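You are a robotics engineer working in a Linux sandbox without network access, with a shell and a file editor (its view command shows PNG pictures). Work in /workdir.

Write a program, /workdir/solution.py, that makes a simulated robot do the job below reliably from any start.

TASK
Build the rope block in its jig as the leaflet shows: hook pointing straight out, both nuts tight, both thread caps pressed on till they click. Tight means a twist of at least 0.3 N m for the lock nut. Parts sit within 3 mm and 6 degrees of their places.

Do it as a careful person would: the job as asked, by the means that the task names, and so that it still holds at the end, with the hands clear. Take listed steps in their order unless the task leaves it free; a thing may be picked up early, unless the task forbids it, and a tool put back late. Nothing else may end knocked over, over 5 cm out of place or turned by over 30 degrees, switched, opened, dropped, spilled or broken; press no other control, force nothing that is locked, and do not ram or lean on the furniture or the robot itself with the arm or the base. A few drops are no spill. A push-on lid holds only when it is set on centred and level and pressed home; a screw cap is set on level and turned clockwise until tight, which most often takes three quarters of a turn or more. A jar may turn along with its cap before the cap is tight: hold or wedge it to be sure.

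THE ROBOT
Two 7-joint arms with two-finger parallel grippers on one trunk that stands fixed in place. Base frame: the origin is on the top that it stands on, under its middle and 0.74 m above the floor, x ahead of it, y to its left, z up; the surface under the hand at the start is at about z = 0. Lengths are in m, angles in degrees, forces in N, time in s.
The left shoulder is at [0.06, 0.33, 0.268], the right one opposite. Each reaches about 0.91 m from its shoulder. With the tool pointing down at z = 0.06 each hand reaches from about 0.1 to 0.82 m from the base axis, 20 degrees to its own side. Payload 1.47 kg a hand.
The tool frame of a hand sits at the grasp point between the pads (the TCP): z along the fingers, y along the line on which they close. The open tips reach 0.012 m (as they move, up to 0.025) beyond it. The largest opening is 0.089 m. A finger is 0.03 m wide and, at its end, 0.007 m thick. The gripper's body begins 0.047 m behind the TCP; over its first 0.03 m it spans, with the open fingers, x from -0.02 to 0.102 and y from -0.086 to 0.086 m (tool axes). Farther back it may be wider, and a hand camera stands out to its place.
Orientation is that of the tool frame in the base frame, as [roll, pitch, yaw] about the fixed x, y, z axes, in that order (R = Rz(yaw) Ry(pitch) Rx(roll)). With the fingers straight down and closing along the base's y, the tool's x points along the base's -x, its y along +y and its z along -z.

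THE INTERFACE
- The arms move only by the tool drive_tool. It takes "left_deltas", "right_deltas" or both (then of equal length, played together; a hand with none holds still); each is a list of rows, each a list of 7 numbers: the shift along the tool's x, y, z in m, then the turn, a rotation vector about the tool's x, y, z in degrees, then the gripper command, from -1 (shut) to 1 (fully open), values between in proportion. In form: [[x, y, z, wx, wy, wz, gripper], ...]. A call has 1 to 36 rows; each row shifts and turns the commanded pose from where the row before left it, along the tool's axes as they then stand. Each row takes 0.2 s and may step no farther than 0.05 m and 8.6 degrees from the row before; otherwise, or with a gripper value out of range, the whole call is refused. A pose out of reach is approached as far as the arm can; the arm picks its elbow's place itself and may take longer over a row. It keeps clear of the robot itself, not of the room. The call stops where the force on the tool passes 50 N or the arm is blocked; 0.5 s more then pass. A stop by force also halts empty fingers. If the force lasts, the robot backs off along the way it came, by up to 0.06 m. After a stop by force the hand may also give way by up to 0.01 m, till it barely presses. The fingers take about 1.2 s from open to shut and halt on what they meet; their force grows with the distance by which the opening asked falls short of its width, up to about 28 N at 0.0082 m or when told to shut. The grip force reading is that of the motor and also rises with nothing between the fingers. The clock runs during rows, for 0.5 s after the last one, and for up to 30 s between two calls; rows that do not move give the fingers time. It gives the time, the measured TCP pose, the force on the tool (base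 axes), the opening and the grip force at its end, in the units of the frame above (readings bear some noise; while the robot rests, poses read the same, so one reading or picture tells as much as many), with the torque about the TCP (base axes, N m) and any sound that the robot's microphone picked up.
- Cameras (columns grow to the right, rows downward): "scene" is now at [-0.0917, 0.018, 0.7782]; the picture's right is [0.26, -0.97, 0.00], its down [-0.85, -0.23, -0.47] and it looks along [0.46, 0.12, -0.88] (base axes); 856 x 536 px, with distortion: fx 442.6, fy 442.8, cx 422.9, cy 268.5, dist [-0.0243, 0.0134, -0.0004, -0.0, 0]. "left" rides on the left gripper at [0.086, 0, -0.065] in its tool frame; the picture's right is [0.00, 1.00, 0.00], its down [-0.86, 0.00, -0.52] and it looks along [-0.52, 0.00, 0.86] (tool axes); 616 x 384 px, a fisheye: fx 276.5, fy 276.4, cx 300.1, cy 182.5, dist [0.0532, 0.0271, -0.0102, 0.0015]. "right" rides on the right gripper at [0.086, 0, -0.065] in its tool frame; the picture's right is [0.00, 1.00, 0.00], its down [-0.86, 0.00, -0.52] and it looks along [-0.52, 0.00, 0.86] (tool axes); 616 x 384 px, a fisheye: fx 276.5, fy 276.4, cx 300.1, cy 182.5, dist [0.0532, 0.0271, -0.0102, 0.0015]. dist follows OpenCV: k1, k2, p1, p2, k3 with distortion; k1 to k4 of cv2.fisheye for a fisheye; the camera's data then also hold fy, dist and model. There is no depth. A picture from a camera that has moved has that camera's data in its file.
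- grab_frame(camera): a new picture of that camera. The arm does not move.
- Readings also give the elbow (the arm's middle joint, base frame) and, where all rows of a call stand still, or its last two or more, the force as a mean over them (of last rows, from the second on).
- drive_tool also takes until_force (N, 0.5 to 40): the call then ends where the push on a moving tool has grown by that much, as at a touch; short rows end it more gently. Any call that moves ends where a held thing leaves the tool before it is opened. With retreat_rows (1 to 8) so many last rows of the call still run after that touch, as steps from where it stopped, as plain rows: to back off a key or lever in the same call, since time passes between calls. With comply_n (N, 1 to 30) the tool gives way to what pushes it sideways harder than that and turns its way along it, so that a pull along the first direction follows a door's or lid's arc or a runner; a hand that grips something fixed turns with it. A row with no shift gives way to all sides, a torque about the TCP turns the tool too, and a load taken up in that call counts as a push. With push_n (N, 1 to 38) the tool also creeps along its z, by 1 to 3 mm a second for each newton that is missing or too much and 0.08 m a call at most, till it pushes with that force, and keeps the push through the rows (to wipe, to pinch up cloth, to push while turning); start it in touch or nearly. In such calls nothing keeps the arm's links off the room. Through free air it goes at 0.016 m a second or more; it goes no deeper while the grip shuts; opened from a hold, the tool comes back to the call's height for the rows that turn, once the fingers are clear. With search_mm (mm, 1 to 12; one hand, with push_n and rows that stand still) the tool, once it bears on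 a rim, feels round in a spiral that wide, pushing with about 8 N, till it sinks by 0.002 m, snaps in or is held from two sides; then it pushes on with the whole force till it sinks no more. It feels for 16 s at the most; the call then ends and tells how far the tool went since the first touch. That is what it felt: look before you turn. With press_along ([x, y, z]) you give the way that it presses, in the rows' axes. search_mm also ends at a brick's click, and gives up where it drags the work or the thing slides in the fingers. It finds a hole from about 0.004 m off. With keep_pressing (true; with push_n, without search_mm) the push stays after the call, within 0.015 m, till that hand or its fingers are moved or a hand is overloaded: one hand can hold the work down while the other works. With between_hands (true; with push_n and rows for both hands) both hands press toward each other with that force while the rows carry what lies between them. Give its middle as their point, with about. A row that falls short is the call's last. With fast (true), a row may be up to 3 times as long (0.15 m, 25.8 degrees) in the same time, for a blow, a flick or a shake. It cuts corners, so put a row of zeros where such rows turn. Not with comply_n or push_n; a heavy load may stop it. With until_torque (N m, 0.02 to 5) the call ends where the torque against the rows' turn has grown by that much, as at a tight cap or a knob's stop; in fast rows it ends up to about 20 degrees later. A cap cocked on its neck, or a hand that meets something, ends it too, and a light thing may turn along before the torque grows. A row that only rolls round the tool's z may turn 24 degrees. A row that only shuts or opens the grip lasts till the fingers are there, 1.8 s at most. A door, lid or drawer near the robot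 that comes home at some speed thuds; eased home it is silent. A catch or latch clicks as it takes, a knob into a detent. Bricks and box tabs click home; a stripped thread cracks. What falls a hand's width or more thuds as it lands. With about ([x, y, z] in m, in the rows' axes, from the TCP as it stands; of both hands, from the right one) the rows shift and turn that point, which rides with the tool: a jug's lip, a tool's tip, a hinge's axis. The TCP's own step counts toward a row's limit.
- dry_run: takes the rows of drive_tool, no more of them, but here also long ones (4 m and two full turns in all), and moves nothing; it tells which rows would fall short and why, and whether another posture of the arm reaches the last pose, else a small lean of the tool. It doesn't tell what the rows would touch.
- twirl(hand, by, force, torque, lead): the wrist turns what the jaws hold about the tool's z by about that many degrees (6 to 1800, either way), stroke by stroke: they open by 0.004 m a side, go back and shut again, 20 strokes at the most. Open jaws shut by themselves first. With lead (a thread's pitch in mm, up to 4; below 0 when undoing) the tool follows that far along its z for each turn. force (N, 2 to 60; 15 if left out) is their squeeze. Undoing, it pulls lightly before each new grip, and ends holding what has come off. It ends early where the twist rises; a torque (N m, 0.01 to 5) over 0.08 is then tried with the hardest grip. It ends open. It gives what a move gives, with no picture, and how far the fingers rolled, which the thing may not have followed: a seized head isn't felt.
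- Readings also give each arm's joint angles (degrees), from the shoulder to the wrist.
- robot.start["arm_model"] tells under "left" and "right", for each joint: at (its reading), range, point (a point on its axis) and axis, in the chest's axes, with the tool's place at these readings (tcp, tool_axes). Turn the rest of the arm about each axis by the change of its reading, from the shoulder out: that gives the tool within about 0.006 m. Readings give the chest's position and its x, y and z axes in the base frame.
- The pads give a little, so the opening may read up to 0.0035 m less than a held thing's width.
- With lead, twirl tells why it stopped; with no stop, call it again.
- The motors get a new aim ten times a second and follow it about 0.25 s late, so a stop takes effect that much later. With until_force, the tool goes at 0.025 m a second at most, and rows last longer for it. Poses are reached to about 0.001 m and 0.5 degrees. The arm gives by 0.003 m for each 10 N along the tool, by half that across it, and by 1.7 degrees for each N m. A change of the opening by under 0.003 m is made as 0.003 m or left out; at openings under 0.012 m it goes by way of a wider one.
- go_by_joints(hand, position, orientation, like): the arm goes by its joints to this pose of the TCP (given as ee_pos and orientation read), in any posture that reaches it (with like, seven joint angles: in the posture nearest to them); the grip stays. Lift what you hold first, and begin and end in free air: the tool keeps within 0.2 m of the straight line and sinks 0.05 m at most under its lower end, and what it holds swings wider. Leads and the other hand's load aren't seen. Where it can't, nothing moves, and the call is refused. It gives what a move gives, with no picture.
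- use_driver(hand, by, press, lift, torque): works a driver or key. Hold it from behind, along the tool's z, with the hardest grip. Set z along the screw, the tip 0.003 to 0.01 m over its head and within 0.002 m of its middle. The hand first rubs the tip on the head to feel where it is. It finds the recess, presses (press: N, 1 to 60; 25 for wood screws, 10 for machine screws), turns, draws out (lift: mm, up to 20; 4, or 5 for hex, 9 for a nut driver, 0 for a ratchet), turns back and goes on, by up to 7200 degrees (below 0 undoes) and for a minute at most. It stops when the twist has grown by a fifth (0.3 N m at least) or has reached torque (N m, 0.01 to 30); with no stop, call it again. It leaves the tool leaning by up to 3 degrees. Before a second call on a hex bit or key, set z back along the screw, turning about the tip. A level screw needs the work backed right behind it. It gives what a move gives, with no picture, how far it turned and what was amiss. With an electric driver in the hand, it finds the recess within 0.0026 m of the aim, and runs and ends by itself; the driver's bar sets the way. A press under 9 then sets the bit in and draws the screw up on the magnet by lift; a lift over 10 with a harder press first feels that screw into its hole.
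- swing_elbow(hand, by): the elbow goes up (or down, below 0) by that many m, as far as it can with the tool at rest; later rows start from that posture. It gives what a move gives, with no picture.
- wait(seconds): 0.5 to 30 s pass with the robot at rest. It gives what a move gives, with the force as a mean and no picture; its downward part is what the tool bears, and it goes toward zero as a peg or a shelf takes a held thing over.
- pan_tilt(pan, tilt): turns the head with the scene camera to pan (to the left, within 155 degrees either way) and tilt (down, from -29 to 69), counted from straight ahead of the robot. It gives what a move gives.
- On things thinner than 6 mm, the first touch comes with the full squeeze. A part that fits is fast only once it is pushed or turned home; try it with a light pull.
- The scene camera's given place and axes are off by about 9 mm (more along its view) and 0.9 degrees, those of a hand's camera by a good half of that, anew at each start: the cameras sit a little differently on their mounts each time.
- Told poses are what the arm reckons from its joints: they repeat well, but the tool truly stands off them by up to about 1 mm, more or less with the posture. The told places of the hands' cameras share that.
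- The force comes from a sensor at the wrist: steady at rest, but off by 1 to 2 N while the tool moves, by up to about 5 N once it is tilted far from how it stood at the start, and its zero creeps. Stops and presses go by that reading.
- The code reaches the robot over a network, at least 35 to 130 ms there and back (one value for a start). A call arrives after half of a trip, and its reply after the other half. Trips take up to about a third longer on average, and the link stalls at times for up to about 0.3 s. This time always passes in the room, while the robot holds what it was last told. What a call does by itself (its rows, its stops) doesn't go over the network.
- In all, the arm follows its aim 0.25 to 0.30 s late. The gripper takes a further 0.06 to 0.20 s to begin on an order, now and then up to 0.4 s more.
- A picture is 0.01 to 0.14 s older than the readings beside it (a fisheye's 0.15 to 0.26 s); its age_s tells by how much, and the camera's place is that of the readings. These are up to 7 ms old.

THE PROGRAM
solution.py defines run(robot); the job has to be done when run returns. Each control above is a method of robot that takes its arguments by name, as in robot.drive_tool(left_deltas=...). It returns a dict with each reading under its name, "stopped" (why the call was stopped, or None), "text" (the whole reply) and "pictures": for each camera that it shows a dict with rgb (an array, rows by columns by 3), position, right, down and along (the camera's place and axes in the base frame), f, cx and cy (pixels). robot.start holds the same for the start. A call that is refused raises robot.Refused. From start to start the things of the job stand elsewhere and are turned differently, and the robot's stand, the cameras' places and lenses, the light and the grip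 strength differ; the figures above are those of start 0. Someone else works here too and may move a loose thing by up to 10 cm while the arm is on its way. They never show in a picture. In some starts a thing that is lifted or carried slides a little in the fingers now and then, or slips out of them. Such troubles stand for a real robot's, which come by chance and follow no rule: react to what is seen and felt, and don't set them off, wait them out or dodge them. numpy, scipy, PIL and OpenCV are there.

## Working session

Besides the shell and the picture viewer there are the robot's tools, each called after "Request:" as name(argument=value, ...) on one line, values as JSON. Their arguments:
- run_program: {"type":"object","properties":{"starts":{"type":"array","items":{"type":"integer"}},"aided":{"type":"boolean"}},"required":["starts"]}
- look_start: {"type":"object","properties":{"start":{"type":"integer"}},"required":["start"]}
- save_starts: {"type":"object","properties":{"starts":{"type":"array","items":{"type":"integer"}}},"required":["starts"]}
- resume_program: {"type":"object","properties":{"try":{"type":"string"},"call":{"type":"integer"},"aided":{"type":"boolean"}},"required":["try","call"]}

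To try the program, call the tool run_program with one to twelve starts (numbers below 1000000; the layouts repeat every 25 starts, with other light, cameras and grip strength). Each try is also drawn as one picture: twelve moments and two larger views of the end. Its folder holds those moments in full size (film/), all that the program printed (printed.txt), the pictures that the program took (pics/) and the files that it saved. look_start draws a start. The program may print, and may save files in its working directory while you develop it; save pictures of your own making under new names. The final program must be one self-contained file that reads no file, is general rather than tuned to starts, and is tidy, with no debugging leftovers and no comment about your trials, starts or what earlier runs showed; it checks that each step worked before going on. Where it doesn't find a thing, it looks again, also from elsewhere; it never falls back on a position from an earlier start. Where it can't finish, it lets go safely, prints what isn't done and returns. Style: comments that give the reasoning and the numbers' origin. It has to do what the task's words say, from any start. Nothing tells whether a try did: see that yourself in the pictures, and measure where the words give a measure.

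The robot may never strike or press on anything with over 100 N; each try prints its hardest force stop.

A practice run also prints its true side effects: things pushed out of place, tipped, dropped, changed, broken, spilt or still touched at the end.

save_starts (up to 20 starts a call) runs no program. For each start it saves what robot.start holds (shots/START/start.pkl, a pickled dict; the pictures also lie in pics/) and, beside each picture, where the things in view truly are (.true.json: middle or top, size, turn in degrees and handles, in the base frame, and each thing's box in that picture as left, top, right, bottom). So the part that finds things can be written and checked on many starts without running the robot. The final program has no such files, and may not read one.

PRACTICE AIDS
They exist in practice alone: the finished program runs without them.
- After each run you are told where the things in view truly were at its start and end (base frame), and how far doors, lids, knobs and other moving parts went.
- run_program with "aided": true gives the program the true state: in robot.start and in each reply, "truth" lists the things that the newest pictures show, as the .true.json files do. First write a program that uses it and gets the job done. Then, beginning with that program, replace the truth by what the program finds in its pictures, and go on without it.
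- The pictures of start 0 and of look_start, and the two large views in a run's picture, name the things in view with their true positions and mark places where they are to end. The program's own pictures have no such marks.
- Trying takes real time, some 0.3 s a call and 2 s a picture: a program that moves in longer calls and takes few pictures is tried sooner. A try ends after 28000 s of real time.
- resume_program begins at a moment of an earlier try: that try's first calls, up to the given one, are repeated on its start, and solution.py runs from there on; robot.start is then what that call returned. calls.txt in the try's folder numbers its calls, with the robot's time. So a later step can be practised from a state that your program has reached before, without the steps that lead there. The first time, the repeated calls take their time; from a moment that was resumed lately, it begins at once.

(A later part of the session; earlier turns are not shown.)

```bash
cd /workdir; cat src/a_head.py src/b_view.py src/c_hand.py
```

```text
import contextlib
import copy
import functools
import itertools
import math
from dataclasses import dataclass

import cv2
import numpy as np
from scipy.ndimage import map_coordinates
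from scipy.optimize import least_squares
from scipy.spatial.transform import Rotation


class Trouble(Exception):
    """A step did not work out; the message says what was seen or felt."""


class Stuck(Exception):
    """The job cannot be finished, and another try would not help."""


# --------------------------------------------------------------------------
# Frames. A pose is a pair (place, axes) of a 3-vector and a 3 x 3 matrix.
# --------------------------------------------------------------------------

UP = np.array([0.0, 0.0, 1.0])


def wrap(angle, period=360.0):
    return (angle + period / 2) % period - period / 2


def heading(angle):
    return np.array([math.cos(math.radians(angle)), math.sin(math.radians(angle))])


def bearing(vector):
    return math.degrees(math.atan2(vector[1], vector[0]))


def turn(axis, angle):
    return Rotation.from_euler(axis, angle, degrees=True).as_matrix()


def flat_pose(xy, z, yaw=0.0):
    return np.array([xy[0], xy[1], z], float), turn("z", yaw)


def compose(a, b):
    return a[0] + a[1] @ b[0], a[1] @ b[1]


def invert(pose):
    return -pose[1].T @ pose[0], pose[1].T


def apply(pose, points):
    return np.asarray(points, float) @ pose[1].T + pose[0]


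def raised(pose, height):
    return pose[0] + height * UP, pose[1]


def tool_axes(yaw, lean=0.0):
    """Fingers down, the hand camera looking toward `yaw`.

    A positive lean swings the fingers that way too, which lowers the camera's side.
    """
    return turn("z", yaw) @ turn("y", -lean) @ np.diag([-1.0, 1.0, -1.0])


def yaw_and_lean(axes):
    yaw = bearing(axes[:, 1]) - 90.0
    return yaw, math.degrees(math.atan2(axes[:2, 2] @ heading(yaw), -axes[2, 2]))


# --------------------------------------------------------------------------
# Pictures
# --------------------------------------------------------------------------

def finger_boxes(opening):
    """Both fingers as boxes in the tool's frame (low corner, high corner).

    Seen by the hand's own camera, a finger is 8 mm thick for its last 17 mm and 12 mm
    up to 42 mm; above that its links flare out to the body.
    """
    tip, inner = tip_reach(opening), opening / 2
    boxes = []
    for low, high, thickness in ((0, 0.017, 0.008), (0.017, 0.042, 0.012),
                                 (0.042, 0.054, 0.024), (0.054, 0.072, 0.042)):
        outer = min(inner + thickness, 0.086)
        boxes.append(((-0.0155, inner, tip - high), (0.0155, outer, tip - low)))
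        boxes.append(((-0.0155, -outer, tip - high), (0.0155, -inner, tip - low)))
    return boxes


def box_points(low, high, spacing):
    """Points on the surface of a box, about `spacing` apart."""
    axes = [np.linspace(a, b, max(2, math.ceil((b - a) / spacing) + 1)) for a, b in zip(low, high)]
    grid = np.stack(np.meshgrid(*axes), -1).reshape(-1, 3)
    return grid[(np.isclose(grid, low) | np.isclose(grid, high)).any(1)]


def sample(image, pixels):
    """The image's values at pixels given as (..., 2); beyond the border, the border's."""
    at = pixels.reshape(len(pixels), -1, 2).astype(np.float32)
    values = cv2.remap(image, at, None, cv2.INTER_LINEAR, borderMode=cv2.BORDER_REPLICATE)
    return values.reshape(pixels.shape[:-1] + image.shape[2:])


class View:
    """One fisheye picture of a hand camera with the tool's pose at that moment."""

    def __init__(self, hand, picture):
        self.hand, self.tool, self.opening = hand, hand.pose(), hand.reading("grip_width")
        self.focal = np.array([picture["f"], picture["fy"]], float)
        self.middle = np.array([picture["cx"], picture["cy"]], float)
        self.distortion = np.array(picture["dist"], float)
        self.rgb = cv2.GaussianBlur(picture["rgb"].astype(np.float32), (0, 0), 0.7)
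        self.tone = self.against_table()

    def camera(self, mount=None):
        return compose(self.tool, mount or self.hand.mount)

    def project(self, points, mount=None):
        """Pixels (column, row) of points in the base frame; the model is that of cv2.fisheye."""
        q = apply(invert(self.camera(mount)), points)
        radius = np.maximum(np.hypot(q[..., 0], q[..., 1]), 1e-9)
        angle = np.minimum(np.arctan2(radius, q[..., 2]), 1.4)      # the lens ends before 80 degrees
        bent = angle * np.polyval([*self.distortion[::-1], 1.0], angle ** 2)
        return q[..., :2] * (bent / radius)[..., None] * self.focal + self.middle

    def against_table(self):
        """The picture divided by the table's colour around each place.

        Exposure, colour cast and shading differ from camera to camera; this way the green
        table reads (1, 1, 1) everywhere and every part has a fixed colour.
        """
        rgb = self.rgb + 4.0                                       # keeps black pixels finite
        red, blue = np.log(rgb[..., 0] / rgb[..., 1]), np.log(rgb[..., 2] / rgb[..., 1])
        # Only the ground in front of the robot is sampled, since the wall is greenish too.
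        ground = np.stack(np.meshgrid(np.arange(0, 0.75, 0.005), np.arange(-0.4, 0.45, 0.005), [0.0]), -1)
        column, row = np.round(self.project(ground.reshape(-1, 3))).astype(int).T
        seen = (row >= 0) & (row < rgb.shape[0]) & (column >= 0) & (column < rgb.shape[1])
        a, b = red[row[seen], column[seen]], blue[row[seen], column[seen]]
        green = (a + b < -0.18) & (a < 0.12) & (b > -0.6)
        if green.sum() > 150:
            self.hand.table_hue = np.median(a[green]), np.median(b[green])
        a, b = self.hand.table_hue
        table = (np.hypot(red - a, blue - b) < 0.07) & (rgb[..., 1] > 45)
        small = [cv2.resize(image.astype(np.float32), None, fx=0.125, fy=0.125, interpolation=cv2.INTER_AREA)
                 for image in (table * rgb[..., 1], table)]
        overall = small[0].sum() / small[1].sum() if table.any() else 125.0
        light, weight = (cv2.GaussianBlur(image, (0, 0), 3) for image in small)
        level = cv2.resize((light + 0.01 * overall) / (weight + 0.01), rgb.shape[1::-1])
        return rgb / (level[..., None] * np.exp([a, 0.0, b]).astype(np.float32))

    def unhidden(self, solids=(), margin=3):
        """Mask of the pixels that neither the fingers nor the given convex point sets cover."""
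        mask = np.zeros(self.rgb.shape[:2], np.uint8)
        fingers = [apply(self.tool, box_points(*box, 0.015)) for box in finger_boxes(self.opening)]
        for points in [*fingers, *solids]:
            cv2.fillConvexPoly(mask, cv2.convexHull(np.round(self.project(points)).astype(np.int32)), 1)
        mask = cv2.dilate(mask, np.ones((2 * margin + 1,) * 2, np.uint8))
        mask[:3], mask[-40:], mask[:, :25], mask[:, -25:] = 1, 1, 1, 1   # the rim, and the hand's body
        return (1 - mask).astype(np.float32)

    def trace(self, pose, points, tangents, mount=None):
        """Pixels and unit normals of edge points that are given in a shape's frame."""
        pixels = self.project(apply(pose, points), mount)
        along = self.project(apply(pose, points + 1e-4 * tangents), mount) - pixels
        return pixels, along[:, ::-1] * [1, -1] / (np.linalg.norm(along, axis=1)[:, None] + 1e-12)

    def slope(self, pixels, normals):
        """How fast the colour changes across an edge, in grey levels a pixel."""
        return sample(self.rgb, pixels + 0.5 * normals) - sample(self.rgb, pixels - 0.5 * normals)

    def edges_near(self, pixels, normals, window):
        """Offset along each normal to the nearest strong colour edge, and that edge's strength."""
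        steps = np.arange(-2.5 * window, 2.5 * window + 0.1, 0.25)
        along = normals[:, ::-1] * [1, -1]
        line = pixels[:, None] + normals[:, None] * steps[:, None]
        slope = sum(self.slope(line + k * along[:, None], normals[:, None]) for k in (-1, 0, 1))
        slope = np.linalg.norm(slope, axis=-1) / 3
        peak = np.zeros_like(slope, bool)
        peak[:, 1:-1] = (slope[:, 1:-1] >= slope[:, :-2]) & (slope[:, 1:-1] >= slope[:, 2:])
        merit = peak * np.sqrt(slope) * np.exp(-0.5 * (steps / window) ** 2)
        best = np.clip(merit.argmax(1), 2, len(steps) - 3)
        before, top, after = (slope[np.arange(len(best)), best + k] for k in (-2, 0, 2))
        fine = np.clip(0.25 * (after - before) / np.maximum(2 * top - before - after, 1e-6), -0.25, 0.25)
        return steps[best] + fine, top * peak.any(1)


def fit_edges(views, masks, outline, place, spread, windows=(4.0, 2.0, 1.2, 1.0)):
    """Fits a shape's edges to pictures.

    The unknowns x start at 0 and are expected within `spread`. `place(x)` gives the shape's
    pose and the camera's mount (None for the known one); `outline(x, eye)` gives edge points
    and tangents in the shape's frame for a camera at `eye`. Returns x and the share of the
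    edge points that found an edge within a pixel.
    """
    spread = np.array(spread, float)
    x = np.zeros(len(spread))
    for window in windows:
        marks = []
        pose, mount = place(x)
        for view, mask in zip(views, masks):
            eye = apply(invert(pose), view.camera(mount)[0])
            points, tangents = outline(x, eye)
            if not len(points):
                continue
            pixels, normals = view.trace(pose, points, tangents, mount)
            keep = sample(mask, pixels) > 0.5
            if keep.any():
                offset, strength = view.edges_near(pixels[keep], normals[keep], window)
                # Grain gives slopes up to about 3 grey levels a pixel; 12 is a clean edge.
                marks.append((view, eye, keep, pixels[keep] + offset[:, None] * normals[keep],
                              normals[keep], np.clip((strength - 3) / 9, 0, 1)))
        if not marks:
            return x, 0.0
        weights = np.concatenate([mark[-1] for mark in marks])

        def misses(x):
            pose, mount = place(x)
            return np.concatenate([
                ((view.project(apply(pose, outline(x, eye)[0][keep]), mount) - found) * normals).sum(1)
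                for view, eye, keep, found, normals, _ in marks])

        x = spread * least_squares(lambda u: np.r_[misses(u * spread) * weights, 0.5 * u], x / spread,
                                   loss="cauchy", f_scale=0.4 * window, max_nfev=15).x
    return x, float(np.mean((np.abs(misses(x)) < 1.0) & (weights > 0.15)))


# --------------------------------------------------------------------------
# One arm
# --------------------------------------------------------------------------

FULL_OPENING = 0.089
HIGH = 0.35          # clears the leaflet (0.265) even if a move by the joints sinks by 0.05


def tip_reach(opening):
    """How far the fingertips stand beyond the TCP; they swing on an arc (felt on the table)."""
    return float(np.interp(opening, [0.0, 0.022, 0.033, 0.045, 0.056, 0.067, 0.089],
                           [0.0252, 0.0254, 0.025, 0.024, 0.022, 0.0198, 0.0124]))


class Hand:
    """Moves one arm, keeps track of its commanded pose and takes its pictures."""

    def __init__(self, robot, name):
        self.robot, self.name = robot, name
        self.side = 1 if name == "left" else -1
        self.reply = robot.start
        self.shoulder = (np.array(robot.start["chest position"])
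                         + np.array(robot.start["arm_model"][name]["point"][0]))
        self.aim = self.pose()
        self.opening = self.reading("grip_width")
        picture = robot.start["pictures"][name]
        axes = np.column_stack([picture[key] for key in ("right", "down", "along")])
        told = np.array(picture["position"], float), Rotation.from_matrix(axes).as_matrix()
        self.mount = compose(invert(self.aim), told)      # the camera in the tool's frame
        self.table_hue = (-0.15, -0.22)                   # log of red and of blue over green

    def reading(self, key):
        return self.reply[f"{self.name}_{key}"]

    def pose(self):
        return (np.array(self.reading("ee_pos"), float),
                Rotation.from_euler("xyz", self.reading("orientation"), degrees=True).as_matrix())

    def rows(self, poses):
        grip = float(np.clip(2 * self.opening / FULL_OPENING - 1, -1, 1))
        rows, before = [], self.aim
        for pose in poses:
            shift, axes = compose(invert(before), pose)
            rows.append([*map(float, shift),
                         *map(float, Rotation.from_matrix(axes).as_rotvec(degrees=True)), grip])
            before = pose
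        return rows

    def line(self, goal, start=None, step=0.03):
        """Poses along a straight way, none farther apart than one row may go."""
        place, axes = start or self.aim
        twist = Rotation.from_matrix(axes.T @ goal[1]).as_rotvec(degrees=True)
        count = max(1, math.ceil(np.linalg.norm(goal[0] - place) / step),
                    math.ceil(np.linalg.norm(twist) / 8))
        return [(place + (goal[0] - place) * u,
                 axes @ Rotation.from_rotvec(twist * u, degrees=True).as_matrix())
                for u in np.arange(1, count + 1) / count]

    def polar(self, pose):
        """Radius and azimuth about the shoulder, height, wrist roll and lean of a tool pose.

        The roll is 0 with the camera looking back at the shoulder; joint 7 follows it.
        """
        offset = pose[0][:2] - self.shoulder[:2]
        yaw, lean = yaw_and_lean(pose[1])
        return np.array([np.linalg.norm(offset), bearing(offset), pose[0][2],
                         wrap(yaw - bearing(offset) - 180), lean])

    def from_polar(self, radius, azimuth, z, roll, lean):
        xy = self.shoulder[:2] + radius * heading(azimuth)
        return np.array([*xy, z]), tool_axes(roll + azimuth + 180, lean)

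    def arc(self, goal, start=None):
        """Poses along an arc round the shoulder, which never winds joint 7 past its ends."""
        a, b = self.polar(start or self.aim), self.polar(goal)
        d = b - a
        length = math.hypot(d[0], max(a[0], b[0]) * math.radians(d[1]), d[2])
        count = max(1, math.ceil(length / 0.035), math.ceil(math.hypot(d[1] + d[3], d[4]) / 8))
        return [self.from_polar(*(a + d * u)) for u in np.arange(1, count) / count] + [goal]

    def arm(self, pose, swing=0.0):
        """Wrist and elbow for a tool pose, the elbow `swing` degrees aside; None if out of reach.

        The lengths are those of robot.start["arm_model"].
        """
        upper, fore, along = 0.2977, 0.3512, pose[1][:, 2]
        flange = pose[0] - 0.247 * along
        inward = np.cross(along, np.cross(self.shoulder - flange, along))
        wrist = flange + 0.076 * inward / np.linalg.norm(inward)
        length = np.linalg.norm(wrist - self.shoulder)
        if not 0.113 < length < 0.637:            # the folded and the stretched elbow
            return None
        line = (wrist - self.shoulder) / length
        aside = np.cross(UP, line) / np.linalg.norm(line[:2])
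        out = (upper ** 2 + length ** 2 - fore ** 2) / (2 * length)
        radius = math.sqrt(upper ** 2 - out ** 2)
        cos, sin = heading(swing)
        return wrist, self.shoulder + out * line + radius * (cos * np.cross(line, aside) + sin * aside)

    def reaches(self, pose):
        """Whether the pose is in reach with joint 7 (175 degrees either way) well within its range."""
        return abs(self.polar(pose)[3]) <= 158 and self.arm(pose) is not None

    def can_follow(self, poses):
        """Asks the robot, which also knows its joints' ranges and its own body."""
        some = [poses[i] for i in np.unique(np.linspace(0, len(poses) - 1, 36).round().astype(int))]
        try:
            reply = self.robot.dry_run(**{f"{self.name}_deltas": self.rows(some)})
        except self.robot.Refused:
            return False
        return f"{self.name} hand would fall short" not in reply

    def follow(self, poses, rest=0, **options):
        """Drives through the poses. Returns why the robot stopped early, or None."""
        poses = list(poses) + [poses[-1]] * rest
        for first in range(0, len(poses), 36):
            part = poses[first:first + 36]
            self.reply = self.robot.drive_tool(**{f"{self.name}_deltas": self.rows(part)}, **options)
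            before, self.aim = self.aim, part[-1]
            stopped = self.reply["stopped"]
            if stopped and "row's line" in stopped:       # a touch: the aim stays on the straight way
                way = self.aim[0] - before[0]
                share = (self.pose()[0] - before[0]) @ way / max(way @ way, 1e-12)
                self.aim = before[0] + share * way, self.aim[1]
            elif stopped:
                self.aim = self.pose()
            if stopped:
                return stopped
        return None

    def move(self, poses, rest=0):
        """A move through free air, which has to arrive."""
        stopped = self.follow(poses, rest)
        if stopped or np.linalg.norm(self.pose()[0] - self.aim[0]) > 0.004:
            self.aim = self.pose()
            raise Trouble(f"the {self.name} arm did not arrive: {stopped or 'it fell short'}")

    def lift(self, z):
        if z > self.aim[0][2]:
            self.move(self.line(raised(self.aim, z - self.aim[0][2]), step=0.02))

    def lower(self, goal, force, step=0.004):
        """Goes down gently until the goal or a touch; returns the height still missing."""
        self.follow(self.line(goal, step=step), until_force=force)
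        return self.pose()[0][2] - goal[0][2]

    def rub(self, poses, force):
        """Follows level poses while the robot keeps up a push downward."""
        level = [raised(pose, self.aim[0][2] - pose[0][2]) for pose in poses]
        self.follow(level, push_n=force, press_along=[float(v) for v in -self.aim[1][2]])
        self.aim = raised(self.aim, self.pose()[0][2] - self.aim[0][2])

    def grip(self, opening):
        """Opens or shuts the fingers where they are; returns the opening that they reach."""
        self.opening = opening
        self.follow([self.aim], rest=1)
        return self.reading("grip_width")

    def unfold(self, goal):
        """Goes to a high pose by the joints, which puts the elbow straight above the arm."""
        _, azimuth, _, roll, _ = self.polar(goal)
        try:
            self.reply = self.robot.go_by_joints(
                hand=self.name, position=[float(v) for v in goal[0]],
                orientation=[float(v) for v in Rotation.from_matrix(goal[1]).as_euler("xyz", degrees=True)],
                like=[float(v) for v in (-self.side * azimuth, -25, 0, 135, 0, 70, self.side * roll)])
        except self.robot.Refused:
            self.move(self.arc(goal))
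            return
        self.aim = self.pose() if self.reply["stopped"] else goal
        if self.reply["stopped"]:
            raise Trouble(f"the {self.name} arm did not arrive: {self.reply['stopped']}")

    def twirl(self, by, lead):
        """Turns a nut clockwise, stroke by stroke; ends with the fingers open."""
        self.reply = self.robot.twirl(hand=self.name, by=by, lead=lead, torque=0.35, force=20)
        self.aim, self.opening = self.pose(), self.reading("grip_width")

    def look(self):
        self.reply = self.robot.wait(seconds=0.5)         # a picture is up to 0.26 s old
        return View(self, self.robot.grab_frame(camera=self.name)["pictures"][self.name])
```

```bash
cd /workdir; cat src/d_parts.py src/e_find.py
```

```text
# --------------------------------------------------------------------------
# The parts' shapes, measured in calibrated close-ups. Each has its origin on the underside,
# in the middle of its (main) hole; x runs toward a plate's small hole, the hook's bend or a
# flat of the nut.
# --------------------------------------------------------------------------

PIN_GAP = 0.046
PIN_SHOULDER, PIN_TOP = 0.074, 0.096     # the pins are 12 mm thick up to the first, then 10 mm
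BORE = 0.0064                            # radius of the holes that go over the pins
BIG_END, SMALL_END = 0.029, 0.015        # radii of the plates' teardrop
JIG_TOP, RAIL_TOP = 0.012, 0.014         # the pinned plate lies flush with the jig's board

# The hook's bar: x, y and radius along its middle line, which lies 7.5 mm up.
HOOK_BAR = np.array([(14.1, -0.3, 5.8), (26.2, 0.8, 6.2), (46.1, 18.6, 6.8), (59.3, 20.6, 6.9),
                     (71.0, 12.7, 7.6), (75.2, 0.4, 7.6), (70.7, -12.9, 6.9), (60.0, -20.1, 5.5),
                     (48.0, -21.5, 3.9), (39.6, -25.2, 1.7)]) / 1000


def circle(radius, z, x=0.0, count=36):
    """Points and tangents of a level circle; the tangents run counter-clockwise."""
    angle = (np.arange(count) + 0.5) * 2 * np.pi / count
    out = np.column_stack([np.cos(angle), np.sin(angle), 0 * angle])
    return out * radius + [x, 0, z], np.cross(UP, out)


def polygon(corners, z, spacing):
    """Evenly spaced points and tangents along a closed level polygon."""
    closed = np.vstack([corners, corners[:1]])
    length = np.r_[0, np.cumsum(np.linalg.norm(np.diff(closed, axis=0), axis=1))]
    count = round(length[-1] / spacing)
    at = (np.arange(count) + 0.5) * length[-1] / count
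    here, ahead = (np.column_stack([*(np.interp(s, length, c) for c in closed.T), 0 * at + z])
                   for s in (at, at + 1e-5))
    return here, (ahead - here) / np.linalg.norm(ahead - here, axis=1)[:, None]


def teardrop(grow=0.0):
    """Corners of the plates' outline, counter-clockwise."""
    flank = math.degrees(math.acos((BIG_END - SMALL_END) / PIN_GAP))
    big = [(BIG_END + grow) * heading(a) for a in np.linspace(flank, 360 - flank, 60)]
    small = [(SMALL_END + grow) * heading(a) + [PIN_GAP, 0] for a in np.linspace(-flank, flank, 30)]
    return np.array(big + small)


def joined(*edges):
    return np.vstack([edge[0] for edge in edges]), np.vstack([edge[1] for edge in edges])


def hook_bar(shares):
    """Middle points, directions and radii of the hook's bar at these shares of each stretch."""
    steps = np.diff(HOOK_BAR, axis=0)
    at = np.vstack([HOOK_BAR[:-1] + share * steps for share in shares])
    along = np.tile(steps * [1, 1, 0], (len(shares), 1))
    return at * [1, 1, 0] + 0.0075 * UP, along / np.linalg.norm(along, axis=1)[:, None], at[:, 2:]


def hook_edges(eye):
    middle, along, radius = hook_bar((0.25, 0.42, 0.58, 0.75))
    aside = np.cross(along, eye - middle)
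    aside *= radius / np.linalg.norm(aside, axis=1)[:, None]
    return joined(circle(0.015, 0.015), circle(0.0099, 0.015), (middle + aside, along), (middle - aside, -along))


def pin_edges(eye, main_from, hook_from):
    """The edges of both pins, each above the height from which it is bare."""
    edges = []
    for x, bare in ((0.0, main_from), (PIN_GAP, hook_from)):
        if bare > PIN_TOP:
            continue
        toward = eye[:2] - [x, 0]
        for radius, low, high in ((0.006, 0.0, PIN_SHOULDER), (0.0049, PIN_SHOULDER, PIN_TOP)):
            z = np.arange(max(low + 0.002, bare + 0.004), high - 0.002, 0.0025)
            grazing = math.degrees(math.acos(min(1.0, radius / np.linalg.norm(toward))))
            for side in (1, -1):
                xy = radius * heading(bearing(toward) + side * grazing) + [x, 0]
                edges.append((np.column_stack([0 * z + xy[0], 0 * z + xy[1], z]), np.outer(0 * z + side, UP)))
        rim, tangents = circle(0.0049, PIN_TOP - 0.001, x, 24)       # under the chamfered end
        far = np.cross(tangents, UP)[:, :2] @ toward < 0
        edges += [circle(0.0037, PIN_TOP + 0.0007, x, 16), (rim[far], tangents[far])]
    return joined(*edges)


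def ring(inner, outer, x=0.0):
    """Points that fill a level ring."""
    return np.vstack([circle(r, 0, x, 24)[0] for r in np.linspace(inner, outer, 3)])


@dataclass(eq=False)
class Kind:
    name: str
    radius: float           # of the round end, by which all but the hook are gripped
    height: float
    edges: object           # eye -> edge points and tangents
    top: tuple              # (colour, inner radius, outer radius) that tells it from the part below it
    colours: tuple          # (colour, inner radius, outer radius, least share) round the hole
    tail: tuple = ()        # (colour, points, least share) that tell how it is turned
    foot: float = 0.0       # height at which it lies ready
    tip_rise: float = 0.002     # the fingertips' height above its underside in a grip

    def discs(self):
        """Its footprint as circles (x, y, radius)."""
        if self is HOOK:
            middle, _, radius = hook_bar((0.0, 0.5))
            return [(0, 0, self.radius), *np.hstack([middle[:, :2], radius])]
        if self.tail:
            return [(PIN_GAP * u, 0, BIG_END + (SMALL_END - BIG_END) * u) for u in (0, 0.35, 0.7, 1)]
        return [(0, 0, self.radius * (1.15 if self is NUT else 1))]

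    def points(self):
        return np.vstack([circle(radius, z, x, 12)[0] + [0, y, 0]
                          for x, y, radius in self.discs() for z in (0, self.height)])

    def turns(self):
        """The turns to try when its edges are sought: any for a nut, a few degrees for the rest."""
        return range(-30, 30, 10) if self is NUT else range(-6, 7, 2) if self.tail else (0,)

    def width(self):
        return 0.0135 if self is HOOK else 2 * self.radius

    def opening(self):
        """The hook's eye and tip leave little room beside its shank."""
        return self.width() + (0.008 if self is HOOK else 0.014)


def round_kind(name, radius, height, rims, top, colours, **more):
    edge = joined(*(circle(*rim) for rim in rims))
    return Kind(name, radius, height, lambda eye: edge, top, colours, **more)


def plate_kind(name, height, foot, colour, least, around, grow=0.0):
    edge = joined(polygon(teardrop(grow), height, 0.003), *(circle(BORE, height, x, 24) for x in (0, PIN_GAP)))
    inside, outside = (polygon(teardrop(by), 0, 0.004)[0] for by in (-0.005, 0.004))
    return Kind(name, BIG_END, height, lambda eye: edge, (colour, 0.0078, 0.010),
                ((colour, 0.010, 0.027, least), ("no " + colour, 0.031, 0.036, 0.55), around),
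                ((colour, inside[inside[:, 0] > 0.02], least), ("no " + colour, outside[outside[:, 0] > 0.02], 0.6)),
                foot, 0.0005)


def leaflet_edges(eye):
    """The lower and the side edges of the A3 leaflet, which leans back by 27 degrees."""
    points, tangents = polygon(np.array([(-0.21, 0), (0.21, 0), (0.21, 0.297), (-0.21, 0.297)]), 0, 0.01)
    axes = turn("x", 63)
    keep = (points[:, 1] < 0.2) & (eye @ axes[:, 2] > 0.03)
    return points[keep] @ axes.T, tangents[keep] @ axes.T


SHEAVE = round_kind("sheave", 0.028, 0.016, ((0.028, 0.0154), (0.0109, 0.016), (BORE, 0.016)), ("brass", 0.0078, 0.010),
                    (("grey", 0.015, 0.026, 0.7), ("brass", 0.0075, 0.0105, 0.35), ("bench", 0.034, 0.04, 0.25)))
SPACER = round_kind("spacer", 0.011, 0.016, ((0.0108, 0.016), (BORE, 0.016)), ("black", 0.0075, 0.010),
                    (("black", 0.007, 0.0105, 0.6), ("dark", 0.0, 0.007, 0.7), ("no black", 0.014, 0.018, 0.6),
                     ("bench", 0.018, 0.024, 0.45)), tip_rise=0.004)
BUSH = round_kind("brass bush", 0.0095, 0.016, ((0.009, 0.016), (BORE, 0.016)), ("brass", 0.007, 0.0086),
                  (("brass", 0.007, 0.0088, 0.45), ("dark", 0.0, 0.004, 0.6), ("no yellow", 0.011, 0.015, 0.85),
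                   ("bench", 0.013, 0.019, 0.45)), tip_rise=0.004)
CAP = round_kind("thread cap", 0.009, 0.015, ((0.009, 0.0135),), ("orange", 0.0, 0.007),
                 (("orange", 0.0, 0.008, 0.7), ("no orange", 0.011, 0.015, 0.6), ("bench", 0.017, 0.022, 0.35)),
                 tip_rise=0.003)
NUT_EDGE = joined(polygon(np.array([0.0098 * heading(a) for a in range(30, 390, 60)]), 0.012, 0.0016),
                  circle(0.005, 0.012, count=24))
NUT = Kind("lock nut", 0.0085, 0.012, lambda eye: NUT_EDGE, ("grey", 0.006, 0.008),
           (("grey", 0.006, 0.008, 0.55), ("dark", 0.0, 0.003, 0.2), ("no grey", 0.012, 0.015, 0.6),
            ("bench", 0.013, 0.018, 0.3)))
HOOK = Kind("hook", 0.015, 0.015, hook_edges, ("yellow", 0.0112, 0.014),
            (("yellow", 0.0112, 0.014, 0.5), ("no yellow", 0.0, 0.008, 0.7), ("no yellow", 0.018, 0.022, 0.65)),
            (("yellow", hook_bar((0.25, 0.75))[0] * [1, 1, 0], 0.7),), tip_rise=0.001)
DIVIDER = plate_kind("divider plate", 0.004, RAIL_TOP, "grey", 0.6, ("bench", 0.034, 0.046, 0.4))
TOP_PLATE = plate_kind("top plate", 0.006, RAIL_TOP, "red", 0.6, ("bench", 0.034, 0.046, 0.4))
# The pins hide some of the pinned plate, and the edge of its pocket adds 1.3 mm.
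PINNED_PLATE = plate_kind("pinned plate", JIG_TOP, 0.0, "red", 0.45, ("wood", 0.034, 0.046, 0.6), grow=0.0013)


# --------------------------------------------------------------------------
# Finding things in a picture
# --------------------------------------------------------------------------

def ramp(values, zero, one):
    return np.clip((values - zero) / (one - zero), 0, 1)


def colours_of(tone):
    """How much each place looks like each material, from 0 to 1.

    The bounds lie between the materials' colours as measured under changing light, in logs
    relative to the table (light, red, blue): steel (-0.1 to 0.8, 0.13, 0.19), black plastic
    (-0.8, 0.14, 0.16), brass (-0.1, 0.3, -0.4), yellow (0.3, 0.3, -1.0), orange (-0.2, 0.85,
    -0.6), red (-0.7, 1.1, 0.1), wood (0.27, 0.31, -0.09).
    """
    light = np.log(tone[..., 1])
    red, blue = np.log(tone[..., 0]) - light, np.log(tone[..., 2]) - light
    table = ramp(np.hypot(red, blue), 0.12, 0.06)
    grey = ramp(blue, 0.04, 0.11) * ramp(red, 0.32, 0.22) * ramp(light, -0.45, -0.25)
    wood = ramp(np.hypot(red - 0.31, blue + 0.09), 0.16, 0.08) * ramp(light, -0.6, -0.3)
    return {
        "table": table, "grey": grey, "wood": wood, "bench": np.maximum(table, wood),
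        "paper": ramp(red, 0.08, 0.14) * ramp(red, 0.45, 0.35) * ramp(light, 0.05, 0.2) * ramp(blue, 0.0, 0.06),
        "dark": ramp(light, -0.1, -0.5),
        "black": ramp(light, -0.35, -0.55) * ramp(red, 0.4, 0.3) * ramp(blue, -0.1, 0.03),
        "brass": ramp(blue, -0.1, -0.22) * ramp(red, 0.08, 0.18) * ramp(red, 0.6, 0.45) * ramp(light, -0.7, -0.45),
        "yellow": ramp(blue, -0.4, -0.6) * ramp(red, 0.6, 0.45) * ramp(light, -0.2, 0.0),
        "orange": ramp(red, 0.45, 0.6) * ramp(blue, -0.15, -0.3),
        "red": ramp(red, 0.6, 0.8) * ramp(blue, -0.2, -0.08),
        "blue": ramp(blue, 0.45, 0.65) * ramp(red, 0.0, -0.2),
    }


class Map:
    """Pictures redrawn as one view from straight above, true to scale at the parts' height."""

    def __init__(self, low, high, cell, level=0.015):
        self.corner, self.cell, self.level = np.asarray(low, float), cell, level
        x, y = np.meshgrid(np.arange(low[0], high[0], cell), np.arange(low[1], high[1], cell))
        self.points = np.dstack([x, y, 0 * x + level]).astype(np.float32)
        self.total, self.weight = np.zeros(self.points.shape, np.float32), np.zeros(x.shape, np.float32)
        self.colours = None

    def add(self, view, solids=(), slant=55):
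        """Close and steep views count most; none is used beyond `slant` degrees from the vertical."""
        eye = view.camera()[0]
        low, high = (np.maximum(0, (eye[:2] + s * 1.45 * eye[2] - self.corner) / self.cell).astype(int)
                     for s in (-1, 1))
        part = np.s_[low[1]:high[1], low[0]:high[0]]
        if self.weight[part].size:
            distance = np.linalg.norm(self.points[part] - eye, axis=-1)
            steep = (eye[2] - self.level) / distance
            pixels = view.project(self.points[part])
            usable = sample(view.unhidden(solids), pixels) * (steep > heading(slant)[0])
            weight = usable * steep ** 12 / distance ** 2
            self.total[part] += weight[..., None] * sample(view.tone, pixels)
            self.weight[part] += weight
        self.colours = None
        return self

    def colour(self, name):
        if self.colours is None:
            seen = (self.weight > 0).astype(np.float32)
            tone = (self.total + 1e-9) / (self.weight[..., None] + 1e-9)
            self.colours = {key: share * seen for key, share in colours_of(tone).items()} | {"seen": seen}
        return self.colours["seen"] - self.colours[name[3:]] if name.startswith("no ") else self.colours[name]

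    def ring_share(self, colour, inner, outer):
        half = math.ceil(outer / self.cell) + 1
        radius = np.hypot(*np.mgrid[-half:half + 1, -half:half + 1]) * self.cell
        kernel = np.clip(np.minimum(radius - inner, outer - radius) / self.cell + 0.5, 0, 1)
        return cv2.filter2D(self.colour(colour), -1, kernel / kernel.sum(), borderType=cv2.BORDER_CONSTANT)

    def cells(self, points):
        return (points[..., :2] - self.corner) / self.cell

    def shows(self, part):
        """Whether the map covers a part's place, with enough around it to find it there."""
        around = np.vstack([part.kind.points(), circle(part.kind.radius + 0.015, 0)[0]])
        cells = self.cells(apply(part.pose, around))
        inside = (cells > 0).all() and (cells < np.array(self.weight.shape[::-1]) - 1).all()
        return inside and sample(self.colour("seen"), cells).min() > 0.5

    def find(self, kind):
        """The places where the kind's colours are seen, as (score, pose), the best first."""
        score = np.float32(1)
        for colour, inner, outer, least in kind.colours:
            share = self.ring_share(colour, inner, outer)
            score = score * share * (share >= least)
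        found = []
        for _ in range(10):
            row, column = np.unravel_index(score.argmax(), score.shape)
            best, xy, yaw = float(score[row, column]), self.points[row, column, :2], 0.0
            if best <= 0:
                break
            cv2.circle(score, (int(column), int(row)), round(1.6 * kind.radius / self.cell), 0, -1)
            if kind.tail:
                yaws = np.arange(0, 360, 2.0)
                fits = np.ones(len(yaws))
                for colour, points, least in kind.tail:
                    turned = np.array([apply(flat_pose(xy, 0, a), points) for a in yaws])
                    share = sample(self.colour(colour), self.cells(turned)).mean(1)
                    fits *= share * (share >= least)
                best, yaw = best * fits.max(), bearing(sum(heading(a) for a in yaws[fits >= 0.95 * fits.max()]))
            if best > 0:
                found.append((best ** (1 / len(kind.colours + kind.tail)), flat_pose(xy, kind.foot, yaw)))
        return sorted(found, key=lambda item: -item[0])

    def find_leaflet(self, jig):
        """The leaflet's lower edge: 0.42 m of paper with table before it, facing the jig.

        Returns the pose of the edge's middle, its y pointing back, or None.
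        """
        half = math.ceil(0.27 / self.cell)
        y, x = np.mgrid[-half:half + 1, -half:half + 1] * self.cell
        best, pose = 0.25, None
        for yaw in range(0, 360, 2):
            u, v = (x * c + y * s for c, s in (heading(yaw), heading(yaw + 90)))
            score = (self.points[..., :2] - jig[0][:2]) @ heading(yaw + 90) > 0.1
            for colour, patch in (("paper", (abs(u) < 0.21) & (abs(v - 0.015) < 0.01)),
                                  ("table", (abs(u) < 0.21) & (abs(v + 0.017) < 0.01)),
                                  ("no paper", (abs(abs(u) - 0.235) < 0.02) & (abs(v - 0.005) < 0.015))):
                score = score * cv2.filter2D(self.colour(colour), -1, patch / patch.sum())
            if score.max() > best:
                best, pose = score.max(), flat_pose(self.points.reshape(-1, 3)[score.argmax()], 0, yaw)
        return pose


def close_up(view, solids=()):
    """The map of one picture, at about its own resolution and up to 46 degrees from the vertical."""
    eye = view.camera()[0]
    return Map(eye[:2] - 1.05 * eye[2], eye[:2] + 1.05 * eye[2], min(eye[2] / 220, 0.0015)).add(view, solids, 46)


def fit_level(views, masks, edges, pose, spread, windows):
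    """Fits the place and turn of a shape that lies level; returns its pose and the fit's share."""
    def place(x):
        return compose(pose, flat_pose(x, 0, x[2])), None

    x, share = fit_edges(views, masks, lambda x, eye: edges(eye), place, [spread[0], *spread], windows)
    return place(x)[0], share


def locate(views, masks, edges, pose, reach, turns):
    """As `fit_level`, for a shape within `reach` of a pose and turned from it by one of `turns`.

    Rims and bores lie so close together that a fit could settle on the wrong ones, so it
    begins from the point of a grid where the whole outline lies best on edges.
    """
    steps = np.arange(-reach, reach + 1e-6, 0.0005)
    shifts = np.array([(x, y, 0) for x in steps for y in steps if math.hypot(x, y) <= reach]) @ pose[1].T
    starts = []
    for yaw in turns:
        start, score = compose(pose, flat_pose((0, 0), 0, yaw)), np.zeros(len(shifts))
        for view, mask in zip(views, masks):
            points, tangents = edges(apply(invert(start), view.camera()[0]))
            pixels = view.project(apply(start, points) + shifts[:, None])
            slope = np.linalg.norm(view.slope(pixels, view.trace(start, points, tangents)[1]), axis=-1)
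            score += ((np.tanh(slope / 12) - 0.5) * sample(mask, pixels)).sum(1)      # hidden points are neutral
        starts.append((score.max(), (start[0] + shifts[score.argmax()], start[1])))
    start = max(starts, key=lambda item: item[0])[1]
    return fit_level(views, masks, edges, start, (0.001, 3.0 if len(turns) > 1 else 1e-3), (1.5, 1.0, 1.0))


def calibrate(views, jig):
    """Fits the camera's mount and the pinned plate's pose to pictures from all round the jig.

    The told mount is off by several millimetres, while the bores leave 0.4 mm of play. The
    plate's outline gives a first fit; the pins' tips, 84 mm higher, then fix the rest.
    """
    hand = views[0].hand
    # The mount's error shifts the plate another way in each picture, so the mean place is near the truth.
    finds = [find for view in views for find in close_up(view).find(PINNED_PLATE)[:1]]
    if finds:
        best = max(finds, key=lambda find: find[0])[1]
        seen = [pose for _, pose in finds if math.dist(pose[0], best[0]) < 0.025]
        jig = flat_pose(np.mean([pose[0] for pose in seen], axis=0), 0, bearing(sum(pose[1][:, 0] for pose in seen)))
    rim = polygon(teardrop(0.0013), JIG_TOP, 0.002)
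    for edges, spread, windows in (
            (lambda x, eye: rim, (0.006, 1.0, 0.01, 5.0), (12, 6, 3, 1.5, 1)),
            (lambda x, eye: joined(rim, pin_edges(eye, JIG_TOP + 0.004, JIG_TOP + 0.004)),
             (0.003, 0.5, 0.002, 1.0), (2, 1.5, 1, 1))):
        def place(x, jig=jig, mount=hand.mount):
            return (compose(jig, flat_pose(x[6:8], 0, x[8])),
                    compose(mount, (x[:3], Rotation.from_rotvec(x[3:6], degrees=True).as_matrix())))

        x, share = fit_edges(views, [view.unhidden(margin=12) for view in views], edges, place,
                             np.repeat(spread, (3, 3, 2, 1)), windows)
        jig, hand.mount = place(x)
    return jig, share
```

```bash
cd /workdir; cat src/f_bench.py src/g_move.py
```

```text
# --------------------------------------------------------------------------
# What stands where, and how far a hand stays from it
# --------------------------------------------------------------------------

class Solid:
    """A box, given by its ranges in a frame and widened by `radius`; a line so becomes a cylinder."""

    def __init__(self, frame, x, y, z, radius=0.0):
        ranges = np.array([x, y, z], float)
        self.pose = apply(frame, ranges.mean(1)), frame[1]
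        self.half, self.radius = np.ptp(ranges, axis=1) / 2, radius
        self.extent = np.abs(frame[1]) @ (self.half + [radius, radius, 0])     # along the base's axes

    def distance(self, points):
        q = np.abs((points - self.pose[0]) @ self.pose[1]) - self.half
        x, y, z = q.T
        aside = np.hypot(np.maximum(x, 0), np.maximum(y, 0)) + np.minimum(np.maximum(x, y), 0) - self.radius
        return np.hypot(np.maximum(aside, 0), np.maximum(z, 0)) + np.minimum(np.maximum(aside, z), 0)

    def points(self):
        box = box_points(-self.half, self.half, 0.06)
        return apply(self.pose, (box[:, None] + circle(self.radius, 0, count=10)[0]).reshape(-1, 3))


def post(frame, radius, low, high, x=0.0, y=0.0):
    return Solid(frame, (x, x), (y, y), (low, high), radius)


@dataclass(eq=False)
class Part:
    kind: Kind
    pose: tuple
    score: float = 1.0

    def offset(self, other):
        """How far the farthest bit of it lies from the same bit of another part."""
        spots = [(x, y, 0) for x, y, _ in self.kind.discs()]
        return np.linalg.norm(apply(self.pose, spots) - apply(other.pose, spots), axis=1).max()

    def solids(self):
        return [post(self.pose, radius, 0, self.kind.height, x, y) for x, y, radius in self.kind.discs()]


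@functools.cache
def hand_points(opening):
    """The surface of the fingers, and that of the hand above them with its camera and wrist."""
    boxes = finger_boxes(opening)
    links = min(0.086, opening / 2 + 0.05)
    body = [((-0.02, -links, -0.09), (0.02, links, -0.047)), ((0.02, -0.025, -0.10), (0.11, 0.025, -0.047)),
            ((-0.04, -0.055, -0.18), (0.04, 0.055, -0.085))]
    return (np.vstack([box_points(*box, 0.005) for box in boxes[:4]]),
            np.vstack([*(box_points(*box, 0.008) for box in boxes[4:] + body),
                       *(circle(0.05, z, count=16)[0] for z in np.arange(-0.29, -0.17, 0.02))]))


class Bench:
    """Everything on the table. Places in the jig are given in the frame of the pinned plate."""

    def __init__(self, hands):
        self.hands = hands
        self.origin = flat_pose((0, 0), 0)
        self.robot = [post(self.origin, 0.05, 0, 0.02), post(self.origin, 0.04, 0, 0.7)]     # the mast
        for hand in hands:
            self.robot += [post(self.origin, 0.065, 0, 0.02, *hand.shoulder[:2]),
                           post(self.origin, 0.052, 0, 0.35, *hand.shoulder[:2])]
        self.leaflet, self.walls, self.rack, self.spanner = [], [], [], []
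        self.jig = None         # the pinned plate's pose as it lay at first, square in its pocket
        self.plate = None       # the same now; it has 1 mm and 3 degrees of play
        self.loose, self.built = [], []

    def set_leaflet(self, pose):
        """The leaflet leans on a foot 0.193 m deep. It stands at the back of the table, so
        the wall is taken to begin 0.04 m behind it, though not within the arms' own bulk."""
        self.leaflet = [Solid(compose(pose, (np.zeros(3), turn("x", 63))), (-0.21, 0.21), (0, 0.297), (-0.006, 0)),
                        Solid(pose, (-0.21, 0.21), (0, 0.193), (0, 0.008)),
                        Solid(pose, (-0.17, 0.17), (0.1, 0.193), (0, 0.2))]
        yaw = bearing(pose[1][:, 0])
        room = flat_pose((0, 0), 0, yaw + wrap(bearing(self.jig[1][:, 0]) - yaw, 90))
        behind = max(*(apply(pose, [(-0.21, 0.233, 0), (0.21, 0.233, 0)]) @ room[1][:, 1]),
                     *(hand.shoulder @ room[1][:, 1] + 0.13 for hand in self.hands))
        self.walls = [Solid(room, (-2, 2), (behind, behind + 1), (0, 2))]

    def set_rack(self):
        """The rack's rails lie under the plates, 0.012 m to the small end's side of their main holes."""
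        holes = apply(invert(self.jig), [part.pose[0] for part in self.loose if part.kind.foot])
        if len(holes):
            x = np.median(holes[:, 0]) + 0.012
            self.rack = [Solid(self.jig, (x - 0.03, x + 0.03), (holes[:, 1].min() - 0.05, holes[:, 1].max() + 0.05),
                               (0, RAIL_TOP - 0.003))]

    def set_spanner(self, blue):
        """The spanner stands in a small block, its blue handle 0.085 m long and on top."""
        middle = blue.mean(0)
        frame = flat_pose(middle, 0, bearing(np.linalg.svd(blue - middle, full_matrices=False)[2][0]))
        self.spanner = [Solid(frame, (-0.038, 0.038), (0, 0), (0.083, 0.102), 0.011),
                        post(frame, 0.015, 0, 0.09), Solid(frame, (-0.024, 0.024), (-0.024, 0.024), (0, 0.03))]

    def board(self):
        """The jig's board, and the block on which the hook rests."""
        return [Solid(self.jig, (-0.052, 0.128), (-0.051, 0.051), (0, JIG_TOP)),
                Solid(self.jig, (0.094, 0.128), (-0.041, 0.041), (0, 0.032))]

    def pins(self):
        return [post(self.plate, 0.006, 0, PIN_TOP, x) for x in (0, PIN_GAP)]

    def stack(self):
        parts = [Part(part.kind, compose(self.plate, part.pose)) for part in self.built]
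        return self.pins() + [solid for part in parts for solid in part.solids()]

    def bare_from(self, x):
        """The height above which the pin at `x` is bare."""
        return max([JIG_TOP] + [part.pose[0][2] + part.kind.height for part in self.built
                                if part.pose[0][0] == x or part.kind.foot])

    def screens(self):
        """Point sets of all that stands tall and so hides the table."""
        solids = self.robot + self.leaflet + self.spanner + (self.stack() if self.built else [])
        return [points[points[:, 2] < 0.3] for points in (solid.points() for solid in solids)]

    def fixed(self):
        return self.robot + self.leaflet + self.walls + self.spanner + self.rack

    def obstacles(self, hand, without=None, jig=True):
        """All that a hand must keep clear of; the other arm counts as parked straight ahead."""
        other = next(h for h in self.hands if h is not hand)
        parked = flat_pose(other.shoulder, 0)
        solids = self.fixed() + [Solid(parked, (-0.2, 0.41), (-0.085, 0.085), (0.33, 0.8)),
                                 post(parked, 0.125, 0.39, 0.8, -0.03)]       # its upper arm
        if jig:
            solids += self.board() + self.stack()
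        return solids + [solid for part in self.loose if part is not without for solid in part.solids()]

    def clearance(self, hand, pose, opening, solids, load=None, swing=20.0):
        """The gap, up to 0.02 m, that is left beyond the margins; negative if there is none.

        The margins are 1 mm at the fingers, 4 mm at the hand and its load, and the links' own
        thickness along the forearm. Driven by its tool, the arm lets its elbow wander aside.
        """
        if not hand.reaches(pose):
            return -1.0
        fingers, body = hand_points(round(opening, 3))
        points = apply(pose, np.vstack([fingers, body] + ([] if load is None else [load])))
        margins = np.where(np.arange(len(points)) < len(fingers), 0.001, 0.004)
        gap = min(0.02, points[len(fingers):len(fingers) + len(body), 2].min() - 0.006)
        lowest, highest = points.min(0) - 0.025, points.max(0) + 0.025
        for solid in solids:
            low, high = solid.pose[0] - solid.extent, solid.pose[0] + solid.extent
            if (low < highest).all() and (high > lowest).all():
                near = points[:, 2] < high[2] + 0.025
                gap = (solid.distance(points[near]) - margins[near]).min(initial=gap)
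        for side in (-swing, swing):
            forearm = np.linspace(*hand.arm(pose, side), 6)
            for solid in self.leaflet + self.walls:
                gap = min(gap, (solid.distance(forearm) - np.linspace(0.055, 0.11, 6)).min())
        return gap

    def lying(self, kind):
        return [part for part in self.loose if part.kind is kind]

    def ground(self, place):
        """The height of what lies under a place: the rack's rails, the jig's board or the table."""
        spot = np.array([[*place[:2], 0.004]])
        for solids, height in ((self.rack, RAIL_TOP), (self.board(), JIG_TOP)):
            if any(solid.distance(spot)[0] < 0 for solid in solids):
                return height
        return 0.0

    def on_open_table(self, kind, xy):
        """Whether a loose part can lie there at all; what seems to lie elsewhere is a false find.

        The dark gaps between the table's edge and the wall look much like spacers.
        """
        spot = np.array([[*xy, 0.004]])
        solids = self.robot + self.leaflet + self.spanner + self.board() + ([] if kind.foot else self.rack)
        return (all(solid.distance(spot)[0] > 0.004 for solid in solids)
                and all(wall.distance(spot)[0] > 0.06 for wall in self.walls))

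    def notice(self, chart, kinds):
        """Brings the list of loose parts up to date with what a map shows.

        Colours place a part only to some millimetres, so one that is found about where it
        was known to be keeps its place.
        """
        for kind in kinds:
            found = [Part(kind, pose, score) for score, pose in chart.find(kind)
                     if score > (0.7 if kind.tail else 0.75) and self.on_open_table(kind, pose[0][:2])]
            for part in found if self.rack else ():
                part.pose[0][2] = self.ground(part.pose[0])
            for part in self.lying(kind):
                same = next((new for new in found if new.offset(part) < 0.008), None)
                if same:
                    part.score = max(part.score, same.score)
                    found.remove(same)
                elif chart.shows(part) or any(math.dist(new.pose[0], part.pose[0]) < 2 * kind.radius for new in found):
                    self.loose.remove(part)
            self.loose += found


# --------------------------------------------------------------------------
# Ways and grips
# --------------------------------------------------------------------------

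def grasps(kind):
    """The tool's poses, in a part's frame, from which that part can be gripped, as (lean, pose).

    The hook is taken by the slanting stretch of its shank, the only place where it cannot
    pivot between the pads; all else across the round end. A leaning tool reaches close to the
    shoulder or far from it. It holds the part near its fingers' lower corners.
    """
    spot = (0.0344, 0.0091) if kind is HOOK else (0, 0)
    yaws = ((37.3, 217.3) if kind is HOOK else (0, 180) if kind.tail
            else range(30, 390, 60) if kind is NUT else range(0, 360, 15))
    for lean in (0, -6, 10, -12) + (() if kind is HOOK else (20, -20, 28, -30, -40)):
        shift = 0.0 if kind is HOOK else float(np.clip(lean / 1500, -0.008, 0.008))
        rise = max(kind.tip_rise, 0.0005 + (0.015 - abs(shift)) * abs(math.sin(math.radians(lean))))
        if rise <= 0.6 * kind.height:
            for yaw in yaws:
                axes = tool_axes(yaw, lean)
                yield lean, (np.array([*spot, rise]) - axes @ [shift, 0, tip_reach(kind.width())], axes)


def hover(pose):
    """The pose above a grip from which the part is looked at; a lean that lowers the camera needs more."""
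    return raised(pose, 0.075 + 0.002 * max(0, yaw_and_lean(pose[1])[1]))


class Mover:
    """Plans and makes the moves. One arm works at a time while the other is parked."""

    def __init__(self, bench):
        self.bench = bench
        self.active = None
        self.failed = []        # (hand, pose) that the robot could not reach

    def has_failed(self, hand, pose):
        return any(hand is h and math.dist(pose[0], p[0]) < 0.02 and np.trace(pose[1].T @ p[1]) > 2.98
                   for h, p in self.failed)

    def failures_near(self, hand, pose):
        """How often the arm has failed with its wrist about there."""
        return sum(hand is h and math.dist(apply(pose, (0, 0, -0.25)), apply(p, (0, 0, -0.25))) < 0.05
                   for h, p in self.failed)

    def clear(self, hand, poses, opening, solids, load=None, swing=20.0):
        return all(self.bench.clearance(hand, pose, opening, solids, load, swing) > 0 for pose in poses)

    def ways_up(self, hand, pose, height):
        """Ways from a pose up to a height: straight up, or else first out of the robot's corners."""
        radius, azimuth, z, roll, lean = hand.polar(pose)
        within = (hand.from_polar(r, azimuth, max(z, height), roll, lean) for r in np.arange(radius, 0.1, -0.02))
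        yield [pose] + hand.line(next(filter(hand.reaches, within), pose), pose)
        if radius < 0.25 or abs(azimuth) > 70:
            for limit in (60, 30, 0) if radius < 0.25 else (70,):
                out = hand.from_polar(max(radius, 0.28), np.clip(azimuth, -limit, limit), z, roll, lean)
                yield [pose] + hand.arc(out, pose) + hand.line(raised(out, max(0, height - z)), out)

    def route(self, hand, start, goal, opening, solids, load=None):
        """The lowest clear way between two poses, or None."""
        if not self.clear(hand, [goal], opening, solids, load):
            return None
        for height in (0.0, 0.14, 0.18, 0.24, HIGH):
            ups, downs = ([way for way in self.ways_up(hand, pose, height)
                           if self.clear(hand, way[1:], opening, solids, load)] for pose in (start, goal))
            for up, down in itertools.product(ups, downs):
                across = hand.arc(down[-1], up[-1])
                if self.clear(hand, across, opening, solids, load):
                    return up[1:] + across + down[-2::-1]
        return None

    def approach(self, hand, goal, opening):
        """A high pose from which the goal is in easy reach, and the way down from it; or None."""
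        radius, azimuth, _, roll, lean = hand.polar(goal)
        solids = self.bench.obstacles(hand)
        for r, limit, tilt in ((np.clip(radius, 0.3, 0.55), 80, 0), (0.48, 80, 0), (0.48, 80, lean),
                               (0.38, 80, 0), (0.38, 30, 0)):
            high = hand.from_polar(r, np.clip(azimuth, -limit, limit), HIGH, roll, tilt)
            if self.clear(hand, [high], opening, solids):
                way = self.route(hand, high, goal, opening, solids)
                if way:
                    return high, way
        return None

    def rise(self, hand):
        """Takes an empty hand up to the travelling height."""
        if hand.aim[0][2] < HIGH - 0.02:
            found = self.approach(hand, hand.aim, hand.opening)
            if found:
                hand.move(found[1][-2::-1] + [found[0]])
            else:
                radius, azimuth, _, roll, _ = hand.polar(hand.aim)
                hand.lift(0.14)
                hand.move(hand.line(hand.from_polar(np.clip(radius, 0.3, 0.55), azimuth, HIGH, roll, 0)))

    def swing(self, hand, high):
        """Goes between high poses, on a wider arc where the elbow would swing back to the wall."""
        solids = self.bench.walls
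        if not self.clear(hand, hand.arc(high), hand.opening, solids, swing=0.0):
            for pose in (hand.aim, high):
                hand.unfold(hand.from_polar(0.48, *hand.polar(pose)[1:]))
        hand.unfold(high)

    def park(self):
        if self.active:
            self.rise(self.active)
            self.swing(self.active, self.active.from_polar(0.3, 0, HIGH, 0, 0))
            self.active = None

    def drive(self, hand, poses, rest=0):
        """Follows a way after asking the robot; a goal that it cannot reach is not tried again."""
        try:
            if not hand.can_follow(poses):
                raise Trouble(f"the {hand.name} arm cannot get there")
            hand.move(poses, rest)
        except Trouble:
            self.failed.append((hand, poses[-1]))
            raise

    def travel(self, hand, goal, opening):
        """Takes an empty hand to a pose: directly if it is near, else by way of a high pose."""
        way = None
        if hand is not self.active:
            self.park()
        elif math.dist(hand.aim[0], goal[0]) < 0.13 and abs(hand.polar(hand.aim)[3] - hand.polar(goal)[3]) < 65:
            way = self.route(hand, hand.aim, goal, max(opening, hand.opening), self.bench.obstacles(hand))
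        self.active = hand
        if not way:
            found = self.approach(hand, goal, opening)
            if not found:
                self.failed.append((hand, goal))
                raise Trouble(f"the {hand.name} arm has no clear way")
            self.rise(hand)
            self.swing(hand, found[0])
            way = found[1]
        hand.opening = opening
        self.drive(hand, way)

    def reach_down(self, hand, pose, short):
        """Goes from the hover pose to just above a pose, if the robot can follow all the way down."""
        way = hand.line(hover(pose)) + hand.line(raised(pose, short), hover(pose), 0.02)
        if not hand.can_follow(way + [pose]):
            self.failed.append((hand, hover(pose)))
            raise Trouble(f"the {hand.name} arm cannot reach down there")
        hand.move(way, rest=1)

    def carry(self, hand, held, goal):
        load = apply(held.pose, held.kind.points())
        way = self.route(hand, hand.aim, goal, held.kind.width(), self.bench.obstacles(hand), load)
        if not way:
            raise Trouble(f"there is no clear way for the {held.kind.name}")
        self.drive(hand, way)
```

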